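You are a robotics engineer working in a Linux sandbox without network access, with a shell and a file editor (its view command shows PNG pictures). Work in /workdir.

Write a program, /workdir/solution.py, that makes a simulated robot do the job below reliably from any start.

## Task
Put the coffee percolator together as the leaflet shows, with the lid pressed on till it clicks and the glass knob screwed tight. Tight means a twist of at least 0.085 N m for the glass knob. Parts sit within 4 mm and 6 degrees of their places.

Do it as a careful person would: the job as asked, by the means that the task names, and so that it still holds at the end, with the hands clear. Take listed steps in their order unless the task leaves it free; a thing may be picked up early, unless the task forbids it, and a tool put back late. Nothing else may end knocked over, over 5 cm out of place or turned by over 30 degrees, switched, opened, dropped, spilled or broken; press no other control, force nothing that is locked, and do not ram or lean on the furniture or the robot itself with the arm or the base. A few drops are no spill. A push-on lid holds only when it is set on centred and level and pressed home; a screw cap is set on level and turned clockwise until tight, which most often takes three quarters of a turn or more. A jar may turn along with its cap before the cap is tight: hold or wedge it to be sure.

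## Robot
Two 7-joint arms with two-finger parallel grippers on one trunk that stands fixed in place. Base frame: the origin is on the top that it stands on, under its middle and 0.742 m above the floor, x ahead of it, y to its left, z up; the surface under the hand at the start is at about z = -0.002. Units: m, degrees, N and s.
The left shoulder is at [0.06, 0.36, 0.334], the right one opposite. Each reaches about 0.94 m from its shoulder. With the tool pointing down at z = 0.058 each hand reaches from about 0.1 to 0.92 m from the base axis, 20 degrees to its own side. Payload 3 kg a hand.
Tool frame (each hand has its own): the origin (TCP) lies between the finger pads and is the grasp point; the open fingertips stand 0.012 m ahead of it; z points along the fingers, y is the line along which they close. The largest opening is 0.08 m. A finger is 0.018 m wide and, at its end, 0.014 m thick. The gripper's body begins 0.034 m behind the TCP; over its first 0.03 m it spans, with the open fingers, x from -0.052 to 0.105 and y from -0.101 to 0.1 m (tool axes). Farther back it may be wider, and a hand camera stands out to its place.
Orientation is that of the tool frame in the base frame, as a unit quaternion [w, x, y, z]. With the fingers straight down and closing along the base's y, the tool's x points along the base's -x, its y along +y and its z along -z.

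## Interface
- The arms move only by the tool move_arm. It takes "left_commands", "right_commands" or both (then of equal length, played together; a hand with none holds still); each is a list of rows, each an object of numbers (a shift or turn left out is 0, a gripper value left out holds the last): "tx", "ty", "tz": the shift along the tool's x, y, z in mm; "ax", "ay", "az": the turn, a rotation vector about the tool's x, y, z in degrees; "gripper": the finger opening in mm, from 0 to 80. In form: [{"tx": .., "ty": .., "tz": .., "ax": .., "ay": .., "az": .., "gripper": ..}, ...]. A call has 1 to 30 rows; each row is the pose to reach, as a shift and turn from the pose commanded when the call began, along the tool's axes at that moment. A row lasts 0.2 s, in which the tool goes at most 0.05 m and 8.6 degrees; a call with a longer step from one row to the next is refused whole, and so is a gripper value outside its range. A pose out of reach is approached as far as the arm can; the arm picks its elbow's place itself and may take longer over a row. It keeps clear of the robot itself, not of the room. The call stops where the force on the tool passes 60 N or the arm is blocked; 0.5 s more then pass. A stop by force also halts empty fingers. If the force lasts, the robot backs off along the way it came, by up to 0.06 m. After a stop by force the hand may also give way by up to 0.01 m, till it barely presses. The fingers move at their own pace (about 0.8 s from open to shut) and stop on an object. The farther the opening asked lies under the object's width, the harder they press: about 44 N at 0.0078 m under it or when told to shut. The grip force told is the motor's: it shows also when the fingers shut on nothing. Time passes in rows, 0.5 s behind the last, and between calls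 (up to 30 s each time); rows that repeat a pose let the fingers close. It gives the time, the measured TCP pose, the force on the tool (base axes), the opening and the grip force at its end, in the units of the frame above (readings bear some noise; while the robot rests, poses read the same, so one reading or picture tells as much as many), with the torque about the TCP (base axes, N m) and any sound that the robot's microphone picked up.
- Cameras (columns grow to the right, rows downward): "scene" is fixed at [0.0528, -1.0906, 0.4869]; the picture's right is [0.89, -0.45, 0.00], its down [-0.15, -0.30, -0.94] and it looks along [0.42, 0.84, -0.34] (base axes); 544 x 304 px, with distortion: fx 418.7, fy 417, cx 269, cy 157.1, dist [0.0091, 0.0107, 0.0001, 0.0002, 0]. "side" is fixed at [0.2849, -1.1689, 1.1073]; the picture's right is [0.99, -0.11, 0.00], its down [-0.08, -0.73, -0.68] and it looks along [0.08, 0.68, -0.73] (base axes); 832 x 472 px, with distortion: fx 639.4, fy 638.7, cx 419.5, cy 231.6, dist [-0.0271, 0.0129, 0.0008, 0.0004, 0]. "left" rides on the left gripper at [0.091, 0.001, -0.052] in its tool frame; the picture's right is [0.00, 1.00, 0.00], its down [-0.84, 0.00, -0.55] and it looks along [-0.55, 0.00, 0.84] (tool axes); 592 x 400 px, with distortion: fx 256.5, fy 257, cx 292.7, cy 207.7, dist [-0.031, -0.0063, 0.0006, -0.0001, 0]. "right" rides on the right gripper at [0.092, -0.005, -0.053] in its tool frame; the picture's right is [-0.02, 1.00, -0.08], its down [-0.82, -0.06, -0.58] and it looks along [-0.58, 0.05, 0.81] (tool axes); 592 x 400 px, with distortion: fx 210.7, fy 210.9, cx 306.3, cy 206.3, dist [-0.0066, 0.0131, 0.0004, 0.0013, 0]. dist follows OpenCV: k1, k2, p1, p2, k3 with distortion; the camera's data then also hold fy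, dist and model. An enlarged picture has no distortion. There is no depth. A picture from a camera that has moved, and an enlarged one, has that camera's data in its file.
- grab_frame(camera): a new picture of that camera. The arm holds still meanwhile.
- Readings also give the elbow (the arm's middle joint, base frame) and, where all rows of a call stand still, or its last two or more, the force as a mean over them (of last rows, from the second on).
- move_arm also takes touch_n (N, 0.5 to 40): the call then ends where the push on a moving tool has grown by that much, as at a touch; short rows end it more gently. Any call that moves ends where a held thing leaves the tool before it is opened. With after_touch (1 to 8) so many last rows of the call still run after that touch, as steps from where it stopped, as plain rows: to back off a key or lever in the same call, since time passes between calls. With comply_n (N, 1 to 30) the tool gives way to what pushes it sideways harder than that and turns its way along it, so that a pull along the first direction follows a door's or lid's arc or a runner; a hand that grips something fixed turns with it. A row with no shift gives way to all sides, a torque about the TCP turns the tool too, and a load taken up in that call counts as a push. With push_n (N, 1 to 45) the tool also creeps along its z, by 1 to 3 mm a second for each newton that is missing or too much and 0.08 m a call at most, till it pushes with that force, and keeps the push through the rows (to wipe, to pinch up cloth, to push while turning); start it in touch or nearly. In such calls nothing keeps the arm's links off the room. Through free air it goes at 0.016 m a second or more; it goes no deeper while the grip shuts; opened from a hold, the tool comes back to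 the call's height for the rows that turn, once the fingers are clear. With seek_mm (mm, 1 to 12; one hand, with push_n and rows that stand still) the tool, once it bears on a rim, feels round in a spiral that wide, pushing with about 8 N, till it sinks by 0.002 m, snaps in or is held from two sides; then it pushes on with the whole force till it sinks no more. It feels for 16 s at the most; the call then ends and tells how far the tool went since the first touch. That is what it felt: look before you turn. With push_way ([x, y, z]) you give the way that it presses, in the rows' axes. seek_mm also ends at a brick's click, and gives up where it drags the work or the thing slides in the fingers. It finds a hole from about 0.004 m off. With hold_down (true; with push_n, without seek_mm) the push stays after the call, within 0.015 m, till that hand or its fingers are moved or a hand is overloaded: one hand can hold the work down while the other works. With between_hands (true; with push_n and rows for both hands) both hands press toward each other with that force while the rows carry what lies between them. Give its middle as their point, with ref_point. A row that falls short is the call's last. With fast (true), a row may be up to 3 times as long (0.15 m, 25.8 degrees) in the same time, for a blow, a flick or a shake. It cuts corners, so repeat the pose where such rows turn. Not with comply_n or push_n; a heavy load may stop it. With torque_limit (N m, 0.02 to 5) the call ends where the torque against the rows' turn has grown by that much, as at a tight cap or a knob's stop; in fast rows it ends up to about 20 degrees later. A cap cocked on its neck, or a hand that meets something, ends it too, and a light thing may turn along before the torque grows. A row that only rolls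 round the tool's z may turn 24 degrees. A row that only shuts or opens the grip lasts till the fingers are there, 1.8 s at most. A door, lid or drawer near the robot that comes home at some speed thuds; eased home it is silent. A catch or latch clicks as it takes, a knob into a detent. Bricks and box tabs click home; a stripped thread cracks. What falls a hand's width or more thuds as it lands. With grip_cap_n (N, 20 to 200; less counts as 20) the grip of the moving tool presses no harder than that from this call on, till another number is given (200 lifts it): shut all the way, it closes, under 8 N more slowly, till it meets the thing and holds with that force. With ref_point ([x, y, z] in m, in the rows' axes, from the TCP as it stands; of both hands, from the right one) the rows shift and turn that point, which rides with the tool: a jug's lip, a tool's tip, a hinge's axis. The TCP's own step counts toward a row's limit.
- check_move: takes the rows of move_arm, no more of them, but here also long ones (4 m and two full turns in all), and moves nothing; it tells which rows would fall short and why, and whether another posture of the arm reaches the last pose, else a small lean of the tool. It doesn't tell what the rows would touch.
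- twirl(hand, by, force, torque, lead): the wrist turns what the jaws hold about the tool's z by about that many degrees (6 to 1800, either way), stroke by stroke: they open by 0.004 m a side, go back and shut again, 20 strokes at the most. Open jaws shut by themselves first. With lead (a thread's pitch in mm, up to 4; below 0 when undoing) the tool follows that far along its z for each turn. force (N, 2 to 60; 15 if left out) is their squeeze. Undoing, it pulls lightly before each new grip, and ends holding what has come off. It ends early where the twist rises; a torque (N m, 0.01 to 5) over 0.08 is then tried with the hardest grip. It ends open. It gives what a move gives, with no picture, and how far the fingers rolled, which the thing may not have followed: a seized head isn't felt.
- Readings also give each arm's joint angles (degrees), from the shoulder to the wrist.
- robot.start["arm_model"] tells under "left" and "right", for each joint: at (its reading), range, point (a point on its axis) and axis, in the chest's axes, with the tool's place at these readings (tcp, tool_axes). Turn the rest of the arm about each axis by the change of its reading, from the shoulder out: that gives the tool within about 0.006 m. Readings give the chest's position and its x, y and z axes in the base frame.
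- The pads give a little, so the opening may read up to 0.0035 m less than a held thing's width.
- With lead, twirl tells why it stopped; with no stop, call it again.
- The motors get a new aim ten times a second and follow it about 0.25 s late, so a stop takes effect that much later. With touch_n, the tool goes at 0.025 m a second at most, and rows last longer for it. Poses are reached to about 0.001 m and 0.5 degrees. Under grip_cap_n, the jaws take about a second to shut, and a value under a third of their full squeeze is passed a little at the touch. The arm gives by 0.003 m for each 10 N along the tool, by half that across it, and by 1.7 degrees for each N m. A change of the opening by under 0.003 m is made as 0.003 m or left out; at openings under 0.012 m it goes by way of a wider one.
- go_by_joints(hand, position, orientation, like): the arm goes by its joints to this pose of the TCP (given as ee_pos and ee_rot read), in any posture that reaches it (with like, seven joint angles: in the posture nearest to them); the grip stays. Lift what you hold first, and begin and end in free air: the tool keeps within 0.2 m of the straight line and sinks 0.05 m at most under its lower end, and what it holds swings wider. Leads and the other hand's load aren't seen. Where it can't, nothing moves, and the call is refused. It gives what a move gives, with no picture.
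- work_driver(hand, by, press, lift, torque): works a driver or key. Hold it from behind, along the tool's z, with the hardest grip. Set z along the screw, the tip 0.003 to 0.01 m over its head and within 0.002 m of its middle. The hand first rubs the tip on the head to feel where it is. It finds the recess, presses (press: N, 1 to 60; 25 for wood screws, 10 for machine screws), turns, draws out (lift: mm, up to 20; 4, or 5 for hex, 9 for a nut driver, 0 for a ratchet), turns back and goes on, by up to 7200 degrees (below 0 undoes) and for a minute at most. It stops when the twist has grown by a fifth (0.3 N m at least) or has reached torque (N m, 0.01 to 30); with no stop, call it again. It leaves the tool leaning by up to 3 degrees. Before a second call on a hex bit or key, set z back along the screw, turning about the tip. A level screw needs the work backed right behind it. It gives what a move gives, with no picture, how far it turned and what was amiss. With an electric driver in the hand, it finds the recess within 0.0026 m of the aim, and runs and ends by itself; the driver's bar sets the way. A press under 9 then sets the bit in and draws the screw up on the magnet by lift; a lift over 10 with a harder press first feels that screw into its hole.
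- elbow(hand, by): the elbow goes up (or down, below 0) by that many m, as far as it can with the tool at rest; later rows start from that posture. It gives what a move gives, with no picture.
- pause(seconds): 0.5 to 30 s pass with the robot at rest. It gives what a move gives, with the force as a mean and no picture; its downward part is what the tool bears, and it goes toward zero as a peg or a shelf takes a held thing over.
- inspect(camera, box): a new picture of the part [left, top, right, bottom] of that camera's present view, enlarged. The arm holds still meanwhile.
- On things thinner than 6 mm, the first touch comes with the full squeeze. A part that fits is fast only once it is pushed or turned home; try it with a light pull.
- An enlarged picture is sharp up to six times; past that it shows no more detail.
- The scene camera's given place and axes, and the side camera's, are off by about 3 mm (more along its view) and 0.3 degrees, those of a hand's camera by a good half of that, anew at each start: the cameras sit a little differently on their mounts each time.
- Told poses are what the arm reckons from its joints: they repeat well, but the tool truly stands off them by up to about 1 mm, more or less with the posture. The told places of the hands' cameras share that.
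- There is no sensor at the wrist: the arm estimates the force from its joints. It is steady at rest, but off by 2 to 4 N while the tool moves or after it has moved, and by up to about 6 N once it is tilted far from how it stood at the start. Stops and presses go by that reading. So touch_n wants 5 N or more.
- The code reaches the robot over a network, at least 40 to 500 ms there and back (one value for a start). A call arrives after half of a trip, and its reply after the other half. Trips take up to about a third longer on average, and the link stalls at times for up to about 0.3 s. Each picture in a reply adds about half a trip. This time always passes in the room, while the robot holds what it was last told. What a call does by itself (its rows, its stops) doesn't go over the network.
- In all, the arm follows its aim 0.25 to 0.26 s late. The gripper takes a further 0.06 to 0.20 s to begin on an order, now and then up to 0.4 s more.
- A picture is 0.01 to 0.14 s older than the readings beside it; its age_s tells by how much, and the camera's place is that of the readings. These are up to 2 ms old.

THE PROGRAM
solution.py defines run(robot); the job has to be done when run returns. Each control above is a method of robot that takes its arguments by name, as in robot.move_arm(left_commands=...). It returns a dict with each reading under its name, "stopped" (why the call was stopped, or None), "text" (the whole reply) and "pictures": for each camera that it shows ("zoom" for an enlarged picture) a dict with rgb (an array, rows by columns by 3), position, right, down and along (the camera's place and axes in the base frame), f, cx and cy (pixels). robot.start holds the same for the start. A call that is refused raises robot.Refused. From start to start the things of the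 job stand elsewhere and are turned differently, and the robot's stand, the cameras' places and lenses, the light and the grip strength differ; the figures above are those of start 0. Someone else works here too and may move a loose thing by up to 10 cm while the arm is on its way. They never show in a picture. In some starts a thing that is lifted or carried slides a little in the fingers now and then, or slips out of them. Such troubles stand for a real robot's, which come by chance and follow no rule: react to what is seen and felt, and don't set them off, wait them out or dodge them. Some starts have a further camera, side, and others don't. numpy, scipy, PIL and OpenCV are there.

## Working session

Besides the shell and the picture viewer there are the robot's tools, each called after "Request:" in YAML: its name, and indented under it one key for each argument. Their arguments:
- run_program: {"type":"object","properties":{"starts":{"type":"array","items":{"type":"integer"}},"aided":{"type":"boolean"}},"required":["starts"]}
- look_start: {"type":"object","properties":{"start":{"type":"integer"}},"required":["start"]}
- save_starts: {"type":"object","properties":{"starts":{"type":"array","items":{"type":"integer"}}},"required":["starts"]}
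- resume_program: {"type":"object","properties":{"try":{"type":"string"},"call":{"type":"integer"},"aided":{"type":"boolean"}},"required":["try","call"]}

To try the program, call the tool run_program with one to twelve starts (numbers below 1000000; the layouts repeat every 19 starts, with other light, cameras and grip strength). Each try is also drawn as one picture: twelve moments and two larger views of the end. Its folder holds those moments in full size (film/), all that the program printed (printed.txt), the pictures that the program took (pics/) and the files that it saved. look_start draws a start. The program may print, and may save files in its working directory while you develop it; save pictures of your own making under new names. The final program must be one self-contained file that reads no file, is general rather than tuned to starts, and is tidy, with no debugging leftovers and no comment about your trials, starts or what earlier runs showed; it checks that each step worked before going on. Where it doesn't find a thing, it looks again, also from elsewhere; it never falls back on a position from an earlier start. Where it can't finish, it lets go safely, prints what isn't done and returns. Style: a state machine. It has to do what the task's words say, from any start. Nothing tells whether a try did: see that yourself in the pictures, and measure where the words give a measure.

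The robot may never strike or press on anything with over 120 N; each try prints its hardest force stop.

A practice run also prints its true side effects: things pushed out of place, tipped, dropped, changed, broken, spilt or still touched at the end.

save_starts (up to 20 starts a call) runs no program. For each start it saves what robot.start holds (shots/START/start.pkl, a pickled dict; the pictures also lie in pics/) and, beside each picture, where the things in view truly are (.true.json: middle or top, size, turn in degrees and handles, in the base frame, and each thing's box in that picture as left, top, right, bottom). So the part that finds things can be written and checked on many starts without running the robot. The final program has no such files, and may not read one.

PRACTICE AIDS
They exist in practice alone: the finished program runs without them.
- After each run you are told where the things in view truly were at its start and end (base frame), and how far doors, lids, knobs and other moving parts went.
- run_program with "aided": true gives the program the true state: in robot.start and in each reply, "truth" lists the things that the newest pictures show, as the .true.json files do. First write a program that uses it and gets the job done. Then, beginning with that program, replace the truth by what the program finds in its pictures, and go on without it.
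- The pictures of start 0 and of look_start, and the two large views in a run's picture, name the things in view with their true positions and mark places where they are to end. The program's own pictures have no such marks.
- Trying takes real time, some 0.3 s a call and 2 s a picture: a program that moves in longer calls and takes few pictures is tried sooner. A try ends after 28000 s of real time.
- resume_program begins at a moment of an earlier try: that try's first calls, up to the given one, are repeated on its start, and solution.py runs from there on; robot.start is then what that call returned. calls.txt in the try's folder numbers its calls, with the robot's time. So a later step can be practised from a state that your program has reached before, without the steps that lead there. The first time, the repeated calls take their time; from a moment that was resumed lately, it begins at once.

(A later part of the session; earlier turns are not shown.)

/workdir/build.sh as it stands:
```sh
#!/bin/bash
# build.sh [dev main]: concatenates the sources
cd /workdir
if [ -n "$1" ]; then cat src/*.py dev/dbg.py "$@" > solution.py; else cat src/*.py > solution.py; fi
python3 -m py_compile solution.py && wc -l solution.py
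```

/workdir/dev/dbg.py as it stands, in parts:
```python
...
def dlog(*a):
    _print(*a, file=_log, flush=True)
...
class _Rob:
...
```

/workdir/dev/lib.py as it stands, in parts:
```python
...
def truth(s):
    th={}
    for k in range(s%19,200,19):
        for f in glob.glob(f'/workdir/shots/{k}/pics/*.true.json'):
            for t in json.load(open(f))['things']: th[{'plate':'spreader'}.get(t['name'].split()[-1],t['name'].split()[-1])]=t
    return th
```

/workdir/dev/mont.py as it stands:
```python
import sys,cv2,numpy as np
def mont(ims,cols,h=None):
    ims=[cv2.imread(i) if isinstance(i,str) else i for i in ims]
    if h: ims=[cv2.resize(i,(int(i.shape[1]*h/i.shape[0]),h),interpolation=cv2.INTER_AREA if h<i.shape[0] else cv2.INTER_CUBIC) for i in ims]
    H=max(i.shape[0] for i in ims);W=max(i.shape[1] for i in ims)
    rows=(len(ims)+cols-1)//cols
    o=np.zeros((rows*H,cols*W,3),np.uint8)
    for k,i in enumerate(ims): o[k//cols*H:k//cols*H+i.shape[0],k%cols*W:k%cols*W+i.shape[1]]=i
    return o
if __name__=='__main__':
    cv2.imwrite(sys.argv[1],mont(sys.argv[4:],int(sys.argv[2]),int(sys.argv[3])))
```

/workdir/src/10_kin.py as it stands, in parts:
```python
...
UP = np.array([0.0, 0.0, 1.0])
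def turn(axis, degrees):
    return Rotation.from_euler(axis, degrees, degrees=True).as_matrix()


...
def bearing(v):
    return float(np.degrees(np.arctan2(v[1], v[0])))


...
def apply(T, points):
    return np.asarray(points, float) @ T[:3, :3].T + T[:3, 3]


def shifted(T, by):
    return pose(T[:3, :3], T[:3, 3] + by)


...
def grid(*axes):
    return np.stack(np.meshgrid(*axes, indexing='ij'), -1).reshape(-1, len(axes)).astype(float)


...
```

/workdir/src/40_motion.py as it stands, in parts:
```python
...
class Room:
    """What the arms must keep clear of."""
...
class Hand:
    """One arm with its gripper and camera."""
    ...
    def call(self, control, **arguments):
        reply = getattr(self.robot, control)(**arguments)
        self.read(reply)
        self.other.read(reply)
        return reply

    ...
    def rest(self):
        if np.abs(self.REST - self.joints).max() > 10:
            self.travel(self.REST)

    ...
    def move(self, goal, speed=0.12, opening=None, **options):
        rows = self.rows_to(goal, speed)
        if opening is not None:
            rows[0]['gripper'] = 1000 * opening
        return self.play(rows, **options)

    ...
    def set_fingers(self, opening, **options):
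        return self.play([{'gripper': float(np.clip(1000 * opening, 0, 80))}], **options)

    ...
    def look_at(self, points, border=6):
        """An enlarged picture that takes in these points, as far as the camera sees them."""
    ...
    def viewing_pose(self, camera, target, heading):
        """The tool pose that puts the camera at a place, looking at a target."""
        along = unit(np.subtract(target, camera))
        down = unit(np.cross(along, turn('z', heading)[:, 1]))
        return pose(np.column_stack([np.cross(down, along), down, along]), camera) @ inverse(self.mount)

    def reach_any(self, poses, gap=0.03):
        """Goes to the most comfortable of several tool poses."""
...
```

View /workdir/pics/a.png

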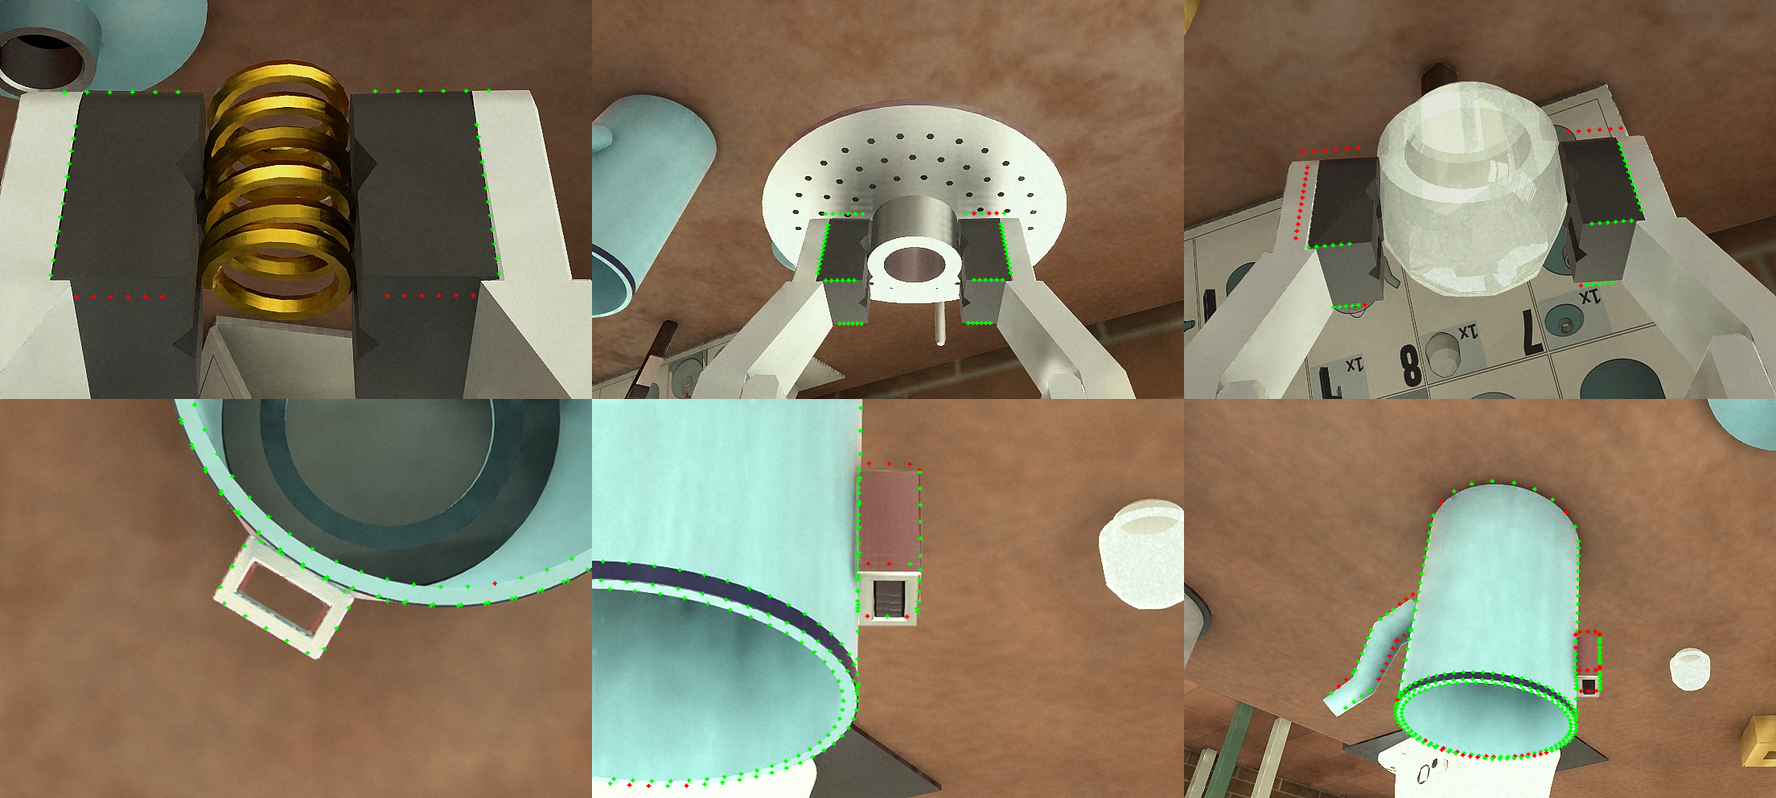

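```bash
cd /workdir; cat > dev/m_cal.py <<'E'
def run(robot):
    robot = _Rob(robot)
    room = Room(); L = Hand(robot, 'left', room); R = Hand(robot, 'right', room); L.other = R; R.other = L
    for h in (L, R):
        if h.T[2, 3] < 0.37: h.move(shifted(h.T, [0, 0, 0.38 - h.T[2, 3]]))
    idx={}
    def rec(k,v): idx.setdefault(k,[]).append(v.n); _pk.dump(idx,open('idx.pkl','wb'))
    for h, way in ((L, 1), (R, -1)):
        h.other.rest()
        for x, y in ((0.40, 0.45),(0.43, 0.12)):
            c = np.array([x, y * way, 0.6])
            h.reach_any([h.viewing_pose(c, c * [1, 1, 0], 0)]); h.call('pause',seconds=0.5)
            for x0 in (-0.04, 0.30):
                for y0 in (-0.5, -0.06):
                    rec('survey',h.look_at(grid([x0, x0 + 0.39], [c[1] + y0, c[1] + y0 + 0.56], [0]), 0))
        T={{'plate':'spreader'}.get(n.split()[-1],n.split()[-1]):t for n,t in robot.truth.items()}
        for op in (0.08,0.015,0.08):
            h.set_fingers(op); rec('fingers',h.look_at(apply(h.T,grid([-.01,.01],[-op/2-.016,op/2+.016],[-.008,.014]))))
        def view(n,az,tilt,hd,z=0.42):
            p=np.array(T[n]['centre']); d=turn('z',az)@turn('y',-tilt)@UP
            c=p+d*(z-p[2])/d[2]
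            try: h.reach_any([h.viewing_pose(c,p,hd)],gap=0.015)
            except Trouble as e: dlog(e); return
            h.call('pause',seconds=0.7)
            rec(n,h.look_at(p+grid([-1,1],[-1,1],[-1,1])*T[n]['size']@turn('z',-T[n]['yaw'])*0.5,2))
        b=bearing(T['pot']['centre']-h.chain.shoulder)
        for az,tilt in ((-150,25),(-90,0),(-90,40),(0,0),(0,40),(0,-20),(90,0),(90,40),(150,25)): view('pot',b+az,tilt,b+az)
        for n in ('stem','spring','basket','spreader','lid','knob','handle'):
            if n in T and (T[n]['centre'][1]*way>0):
                b=bearing(T[n]['centre']-h.chain.shoulder)
                for az,tilt in ((-90,40),(0,5),(70,40)): view(n,b+az,tilt,b+az)
    _pk.dump(robot.truth,open('truth.pkl','wb'))
E
./build.sh dev/m_cal.py
```

```text
911 solution.py
```

Request:
run_program:
  starts: [3,5,15,17]
  aided: true

```text
start 3: the program crashed; ended at 5 s after 4 calls; force stops 0; side effects: none; picture: runs/009_start3/film.png
truly, at the start (base frame, m): percolator pot middle [0.279, -0.068, 0.068], turned -102.0 degrees; pump stem middle [0.35, 0.415, 0.071], turned 77.0 degrees; brass spring middle [0.474, 0.103, 0.007], turned 152.0 degrees; coffee basket middle [0.201, 0.26, 0.024], turned 87.0 degrees; spreader plate middle [0.346, 0.118, 0.005], turned 64.0 degrees; pot handle middle [0.503, -0.096, 0.048], turned -2.0 degrees; pot lid middle [0.433, -0.263, 0.014], turned -116.0 degrees; glass knob middle [0.303, -0.207, 0.015], turned 77.0 degrees; leaflet middle [0.667, -0.196, 0.13], turned -91.0 degrees; handle block middle [0.325, -0.331, 0.015], turned -132.0 degrees
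truly, at the end (base frame, m): percolator pot middle [0.279, -0.068, 0.068], turned -102.0 degrees; pump stem middle [0.35, 0.415, 0.071], turned 77.0 degrees; brass spring middle [0.474, 0.103, 0.007], turned 152.0 degrees; coffee basket middle [0.201, 0.26, 0.024], turned 87.0 degrees; spreader plate middle [0.346, 0.118, 0.005], turned 64.0 degrees; pot handle middle [0.503, -0.096, 0.048], turned -2.0 degrees; pot lid middle [0.433, -0.263, 0.014], turned -116.0 degrees; glass knob middle [0.303, -0.207, 0.015], turned 77.0 degrees
Traceback (most recent call last):
  File "solution.py", line 894, in run
    rec('survey',h.look_at(grid([x0, x0 + 0.39], [c[1] + y0, c[1] + y0 + 0.56], [0]), 0))
                 ~~~~~~~~~^^^^^^^^^^^^^^^^^^^^^^^^^^^^^^^^^^^^^^^^^^^^^^^^^^^^^^^^^^^^^^
  File "solution.py", line 855, in _look_at
    _pk.dump(dict(png=cv2.imencode('.png', v.rgb[:, :, ::-1])[1], f=v.f, centre=v.centre, tool=v.tool, T=v.T, opening=v.opening, side=self.side, told=self.told_mount), open('v%03d.pkl' % _n[0], 'wb'))
                                                                                                                      ^^^^^^^^^
AttributeError: 'View' object has no attribute 'opening'

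start 5: the program crashed; ended at 8 s after 6 calls; force stops 0; side effects: none; picture: runs/009_start5/film.png
truly, at the start (base frame, m): percolator pot middle [0.361, -0.023, 0.059], turned -75.0 degrees; pump stem middle [0.438, 0.156, 0.062], turned 177.0 degrees; brass spring middle [0.22, -0.096, -0.001], turned -19.0 degrees; coffee basket middle [0.447, -0.212, 0.016], turned 36.0 degrees; spreader plate middle [0.475, 0.248, -0.002], turned 85.0 degrees; pot handle middle [0.221, -0.204, 0.04], turned 71.0 degrees; pot lid middle [0.234, 0.201, 0.007], turned 95.0 degrees; glass knob middle [0.472, 0.039, 0.007], turned 93.0 degrees; leaflet middle [0.696, -0.31, 0.117], turned -85.0 degrees; handle block middle [0.423, -0.471, 0.007], turned 135.0 degrees
truly, at the end (base frame, m): percolator pot middle [0.361, -0.023, 0.059], turned -75.0 degrees; pump stem middle [0.438, 0.156, 0.062], turned 177.0 degrees; brass spring middle [0.22, -0.096, -0.001], turned -19.0 degrees; coffee basket middle [0.447, -0.212, 0.016], turned 36.0 degrees; spreader plate middle [0.475, 0.248, -0.002], turned 85.0 degrees; pot handle middle [0.221, -0.204, 0.04], turned 71.0 degrees; pot lid middle [0.234, 0.201, 0.007], turned 95.0 degrees; glass knob middle [0.472, 0.039, 0.007], turned 93.0 degrees
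Traceback (most recent call last):
  File "solution.py", line 894, in run
    rec('survey',h.look_at(grid([x0, x0 + 0.39], [c[1] + y0, c[1] + y0 + 0.56], [0]), 0))
                 ~~~~~~~~~^^^^^^^^^^^^^^^^^^^^^^^^^^^^^^^^^^^^^^^^^^^^^^^^^^^^^^^^^^^^^^
  File "solution.py", line 855, in _look_at
    _pk.dump(dict(png=cv2.imencode('.png', v.rgb[:, :, ::-1])[1], f=v.f, centre=v.centre, tool=v.tool, T=v.T, opening=v.opening, side=self.side, told=self.told_mount), open('v%03d.pkl' % _n[0], 'wb'))
                                                                                                                      ^^^^^^^^^
AttributeError: 'View' object has no attribute 'opening'

start 15: the program crashed; ended at 8 s after 5 calls; force stops 0; side effects: none; picture: runs/009_start15/film.png
truly, at the start (base frame, m): percolator pot middle [0.223, -0.031, 0.06], turned -119.0 degrees; pump stem middle [0.545, 0.027, 0.063], turned -33.0 degrees; brass spring middle [0.473, 0.269, 0.002], turned 85.0 degrees; coffee basket middle [0.419, -0.077, 0.018], turned -174.0 degrees; spreader plate middle [0.318, 0.141, 0.0], turned -128.0 degrees; pot handle middle [0.342, -0.25, 0.042], turned 154.0 degrees; pot lid middle [0.473, -0.315, 0.009], turned -75.0 degrees; glass knob middle [0.41, -0.153, 0.009], turned -138.0 degrees; leaflet middle [0.68, -0.259, 0.122], turned -75.0 degrees
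truly, at the end (base frame, m): percolator pot middle [0.223, -0.031, 0.06], turned -119.0 degrees; pump stem middle [0.545, 0.027, 0.063], turned -33.0 degrees; brass spring middle [0.473, 0.269, 0.002], turned 85.0 degrees; coffee basket middle [0.419, -0.077, 0.018], turned -174.0 degrees; spreader plate middle [0.318, 0.141, 0.0], turned -128.0 degrees; pot handle middle [0.342, -0.25, 0.042], turned 154.0 degrees; pot lid middle [0.473, -0.315, 0.009], turned -75.0 degrees; glass knob middle [0.41, -0.153, 0.009], turned -138.0 degrees
Traceback (most recent call last):
  File "solution.py", line 894, in run
    rec('survey',h.look_at(grid([x0, x0 + 0.39], [c[1] + y0, c[1] + y0 + 0.56], [0]), 0))
                 ~~~~~~~~~^^^^^^^^^^^^^^^^^^^^^^^^^^^^^^^^^^^^^^^^^^^^^^^^^^^^^^^^^^^^^^
  File "solution.py", line 855, in _look_at
    _pk.dump(dict(png=cv2.imencode('.png', v.rgb[:, :, ::-1])[1], f=v.f, centre=v.centre, tool=v.tool, T=v.T, opening=v.opening, side=self.side, told=self.told_mount), open('v%03d.pkl' % _n[0], 'wb'))
                                                                                                                      ^^^^^^^^^
AttributeError: 'View' object has no attribute 'opening'

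start 17: the program crashed; ended at 8 s after 6 calls; force stops 0; side effects: none; picture: runs/009_start17/film.png
truly, at the start (base frame, m): percolator pot middle [0.435, 0.047, 0.061], turned -98.0 degrees; pump stem middle [0.256, 0.095, 0.064], turned -104.0 degrees; brass spring middle [0.246, -0.219, 0.003], turned -20.0 degrees; coffee basket middle [0.3, 0.2, 0.019], turned -15.0 degrees; spreader plate middle [0.513, 0.173, 0.001], turned -115.0 degrees; pot handle middle [0.225, 0.0, 0.042], turned 121.0 degrees; pot lid middle [0.471, -0.136, 0.01], turned 78.0 degrees; glass knob middle [0.567, -0.054, 0.01], turned -162.0 degrees; leaflet middle [0.717, -0.187, 0.123], turned -85.0 degrees; handle block middle [0.457, -0.313, 0.01], turned -44.0 degrees
truly, at the end (base frame, m): percolator pot middle [0.435, 0.047, 0.061], turned -98.0 degrees; pump stem middle [0.256, 0.095, 0.064], turned -104.0 degrees; brass spring middle [0.246, -0.219, 0.003], turned -20.0 degrees; coffee basket middle [0.3, 0.2, 0.019], turned -15.0 degrees; spreader plate middle [0.513, 0.173, 0.001], turned -115.0 degrees; pot handle middle [0.225, 0.0, 0.042], turned 121.0 degrees; pot lid middle [0.471, -0.136, 0.01], turned 78.0 degrees; glass knob middle [0.567, -0.054, 0.01], turned -162.0 degrees
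Traceback (most recent call last):
  File "solution.py", line 894, in run
    rec('survey',h.look_at(grid([x0, x0 + 0.39], [c[1] + y0, c[1] + y0 + 0.56], [0]), 0))
                 ~~~~~~~~~^^^^^^^^^^^^^^^^^^^^^^^^^^^^^^^^^^^^^^^^^^^^^^^^^^^^^^^^^^^^^^
  File "solution.py", line 855, in _look_at
    _pk.dump(dict(png=cv2.imencode('.png', v.rgb[:, :, ::-1])[1], f=v.f, centre=v.centre, tool=v.tool, T=v.T, opening=v.opening, side=self.side, told=self.told_mount), open('v%03d.pkl' % _n[0], 'wb'))
                                                                                                                      ^^^^^^^^^
AttributeError: 'View' object has no attribute 'opening'
```

```bash
cd /workdir && ls && wc -l src/*.py dev/*.py && cat build.sh && cat dev/dbg.py dev/m_cal.py dev/lib.py
```

```text
__pycache__
build.sh
dev
pics
runs
shots
solution.py
src
st0.txt
start0
summ.py
    7 src/00_head.py
  183 src/10_kin.py
  182 src/20_shapes.py
  204 src/30_view.py
  262 src/40_motion.py
   58 dev/base0.py
   41 dev/dbg.py
   33 dev/lib.py
   32 dev/m_cal.py
   53 dev/m_show.py
   19 dev/m_survey.py
   11 dev/mont.py
   15 dev/t1.py
   12 dev/t2.py
   21 dev/t3.py
 1133 total
#!/bin/bash
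# build.sh [dev main]: concatenates the sources
cd /workdir
if [ -n "$1" ]; then cat src/*.py dev/dbg.py "$@" > solution.py; else cat src/*.py > solution.py; fi
python3 -m py_compile solution.py && wc -l solution.py

# ---- development hooks (not part of the final program)
import pickle as _pk, time as _time, os as _os
np.set_printoptions(precision=4, suppress=True, linewidth=200)
_n = [0]
_log = open('log.txt', 'w')
_print = print
def print(*a):
    _print(*a); _print('>>', *a, file=_log, flush=True)
def dlog(*a):
    _print(*a, file=_log, flush=True)
_look = Hand.look_at
def _look_at(self, *a, **k):
    v = _look(self, *a, **k)
    _n[0] += 1
    v.n = _n[0]
    _pk.dump(dict(png=cv2.imencode('.png', v.rgb[:, :, ::-1])[1], f=v.f, centre=v.centre, tool=v.tool, T=v.T, opening=v.opening, side=self.side, told=self.told_mount), open('v%03d.pkl' % _n[0], 'wb'))
    dlog('   view', _n[0], self.side, 'f', v.f)
    return v
Hand.look_at = _look_at
class _Rob:
    def __init__(s, r): s.r = r; s.start = r.start; s.Refused = r.Refused; s.k = 0; s.truth = {t['name']: t for t in r.start.get('truth') or []}
    def __getattr__(s, name):
        def f(**kw):
            s.k += 1
            side = kw.get('hand') or kw.get('camera') or ('left' if 'left_commands' in kw else 'right')
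            try:
                o = getattr(s.r, name)(**kw)
            except s.Refused as e:
                dlog(s.k, name, side, 'REFUSED', e); raise
            for t in o.get('truth') or []: s.truth[t['name']] = t
            if name == 'inspect': return o
            extra = [l for l in o['text'].split('\n') if not l.startswith(('left_', 'right_', 'chest', 't:')) and 'joints allow' not in l]
            opts = {k: v for k, v in kw.items() if k not in ('hand', 'position', 'orientation', 'like', 'left_commands', 'right_commands')}
            if side + '_ee_pos' in o:
                dq = (' dq%.1f' % np.abs(np.array(o[side + '_joint angles']) - kw['like']).max()) if 'like' in kw else ''
                dlog(s.k, name[:4], side[0], 't', o['t'], o[side + '_ee_pos'], 'F', o[side + '_ft_force'], 'Mz', o[side + '_wrist_torque'][2], 'op', o[side + '_opening'], o[side + '_gripper_force'], 'q', [int(x) for x in o[side + '_joint angles']], dq, opts or '', extra or '')
            else:
                dlog(s.k, name, side, extra)
            return o
        return f
def run(robot):
    robot = _Rob(robot)
    room = Room(); L = Hand(robot, 'left', room); R = Hand(robot, 'right', room); L.other = R; R.other = L
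    for h in (L, R):
        if h.T[2, 3] < 0.37: h.move(shifted(h.T, [0, 0, 0.38 - h.T[2, 3]]))
    idx={}
    def rec(k,v): idx.setdefault(k,[]).append(v.n); _pk.dump(idx,open('idx.pkl','wb'))
    for h, way in ((L, 1), (R, -1)):
        h.other.rest()
        for x, y in ((0.40, 0.45),(0.43, 0.12)):
            c = np.array([x, y * way, 0.6])
            h.reach_any([h.viewing_pose(c, c * [1, 1, 0], 0)]); h.call('pause',seconds=0.5)
            for x0 in (-0.04, 0.30):
                for y0 in (-0.5, -0.06):
                    rec('survey',h.look_at(grid([x0, x0 + 0.39], [c[1] + y0, c[1] + y0 + 0.56], [0]), 0))
        T={{'plate':'spreader'}.get(n.split()[-1],n.split()[-1]):t for n,t in robot.truth.items()}
        for op in (0.08,0.015,0.08):
            h.set_fingers(op); rec('fingers',h.look_at(apply(h.T,grid([-.01,.01],[-op/2-.016,op/2+.016],[-.008,.014]))))
        def view(n,az,tilt,hd,z=0.42):
            p=np.array(T[n]['centre']); d=turn('z',az)@turn('y',-tilt)@UP
            c=p+d*(z-p[2])/d[2]
            try: h.reach_any([h.viewing_pose(c,p,hd)],gap=0.015)
            except Trouble as e: dlog(e); return
            h.call('pause',seconds=0.7)
            rec(n,h.look_at(p+grid([-1,1],[-1,1],[-1,1])*T[n]['size']@turn('z',-T[n]['yaw'])*0.5,2))
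        b=bearing(T['pot']['centre']-h.chain.shoulder)
        for az,tilt in ((-150,25),(-90,0),(-90,40),(0,0),(0,40),(0,-20),(90,0),(90,40),(150,25)): view('pot',b+az,tilt,b+az)
        for n in ('stem','spring','basket','spreader','lid','knob','handle'):
            if n in T and (T[n]['centre'][1]*way>0):
                b=bearing(T[n]['centre']-h.chain.shoulder)
                for az,tilt in ((-90,40),(0,5),(70,40)): view(n,b+az,tilt,b+az)
    _pk.dump(robot.truth,open('truth.pkl','wb'))
import glob,pickle,sys,json,time,re
sys.path.insert(0,'/workdir/dev')
from mont import mont
exec(compile(''.join(open(f).read() for f in sorted(glob.glob('/workdir/src/*.py'))),'/workdir/solution.py','exec'))
np.set_printoptions(precision=4,suppress=True,linewidth=200)
def rundir(n):
    a=str(n).split('_'); return sorted(glob.glob(f'/workdir/runs/{int(a[0]):03d}_'+('start'+a[1] if len(a)>1 else '*')))[0]
class _H: pass
def loadv(run,n):
    d=pickle.load(open(f'{rundir(run)}/v{n:03d}.pkl','rb'))
    h=_H(); h.opening=d['opening']; h.mount=inverse(d['tool'])@d['T']; h.side=d['side']
    v=View(dict(rgb=cv2.imdecode(d['png'],1)[:,:,::-1].copy(),f=d['f'],cx=d['centre'][0],cy=d['centre'][1]),h,d['tool']); v.side=d['side']; v.told=d['told']; v.n=n
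    return v
def bgr(v): return v.rgb[:,:,::-1].copy()
if __name__=='__main__':
    cv2.imwrite('/workdir/pics/a.png',mont([bgr(loadv(sys.argv[1],int(n))) for n in sys.argv[4:]],int(sys.argv[2]),int(sys.argv[3])))
def draw(v,bodies,others=(),im=None):
    im=bgr(v) if im is None else im
    for b in bodies:
        P,px,n=v.edges_of(b,[o for o in others if o is not b])
        if not len(P): continue
        g=v.pixel_size(b.place(P)); off,pl=v.nearest_edges(px,n,max(2,0.5*MM/np.median(g)))
        ok=(pl>0.15)&(np.abs(off)<np.maximum(0.45*MM/g,1.3))
        for p,k in zip(px,ok): cv2.circle(im,tuple(np.round(p*8).astype(int)),12,(0,255,0) if k else (0,0,255),-1,cv2.LINE_AA,3)
    return im
def remount(v,m):
    v.T=v.tool@m; v.eye=v.T[:3,3]; return v
def truth(s):
    th={}
    for k in range(s%19,200,19):
        for f in glob.glob(f'/workdir/shots/{k}/pics/*.true.json'):
            for t in json.load(open(f))['things']: th[{'plate':'spreader'}.get(t['name'].split()[-1],t['name'].split()[-1])]=t
    return th
```

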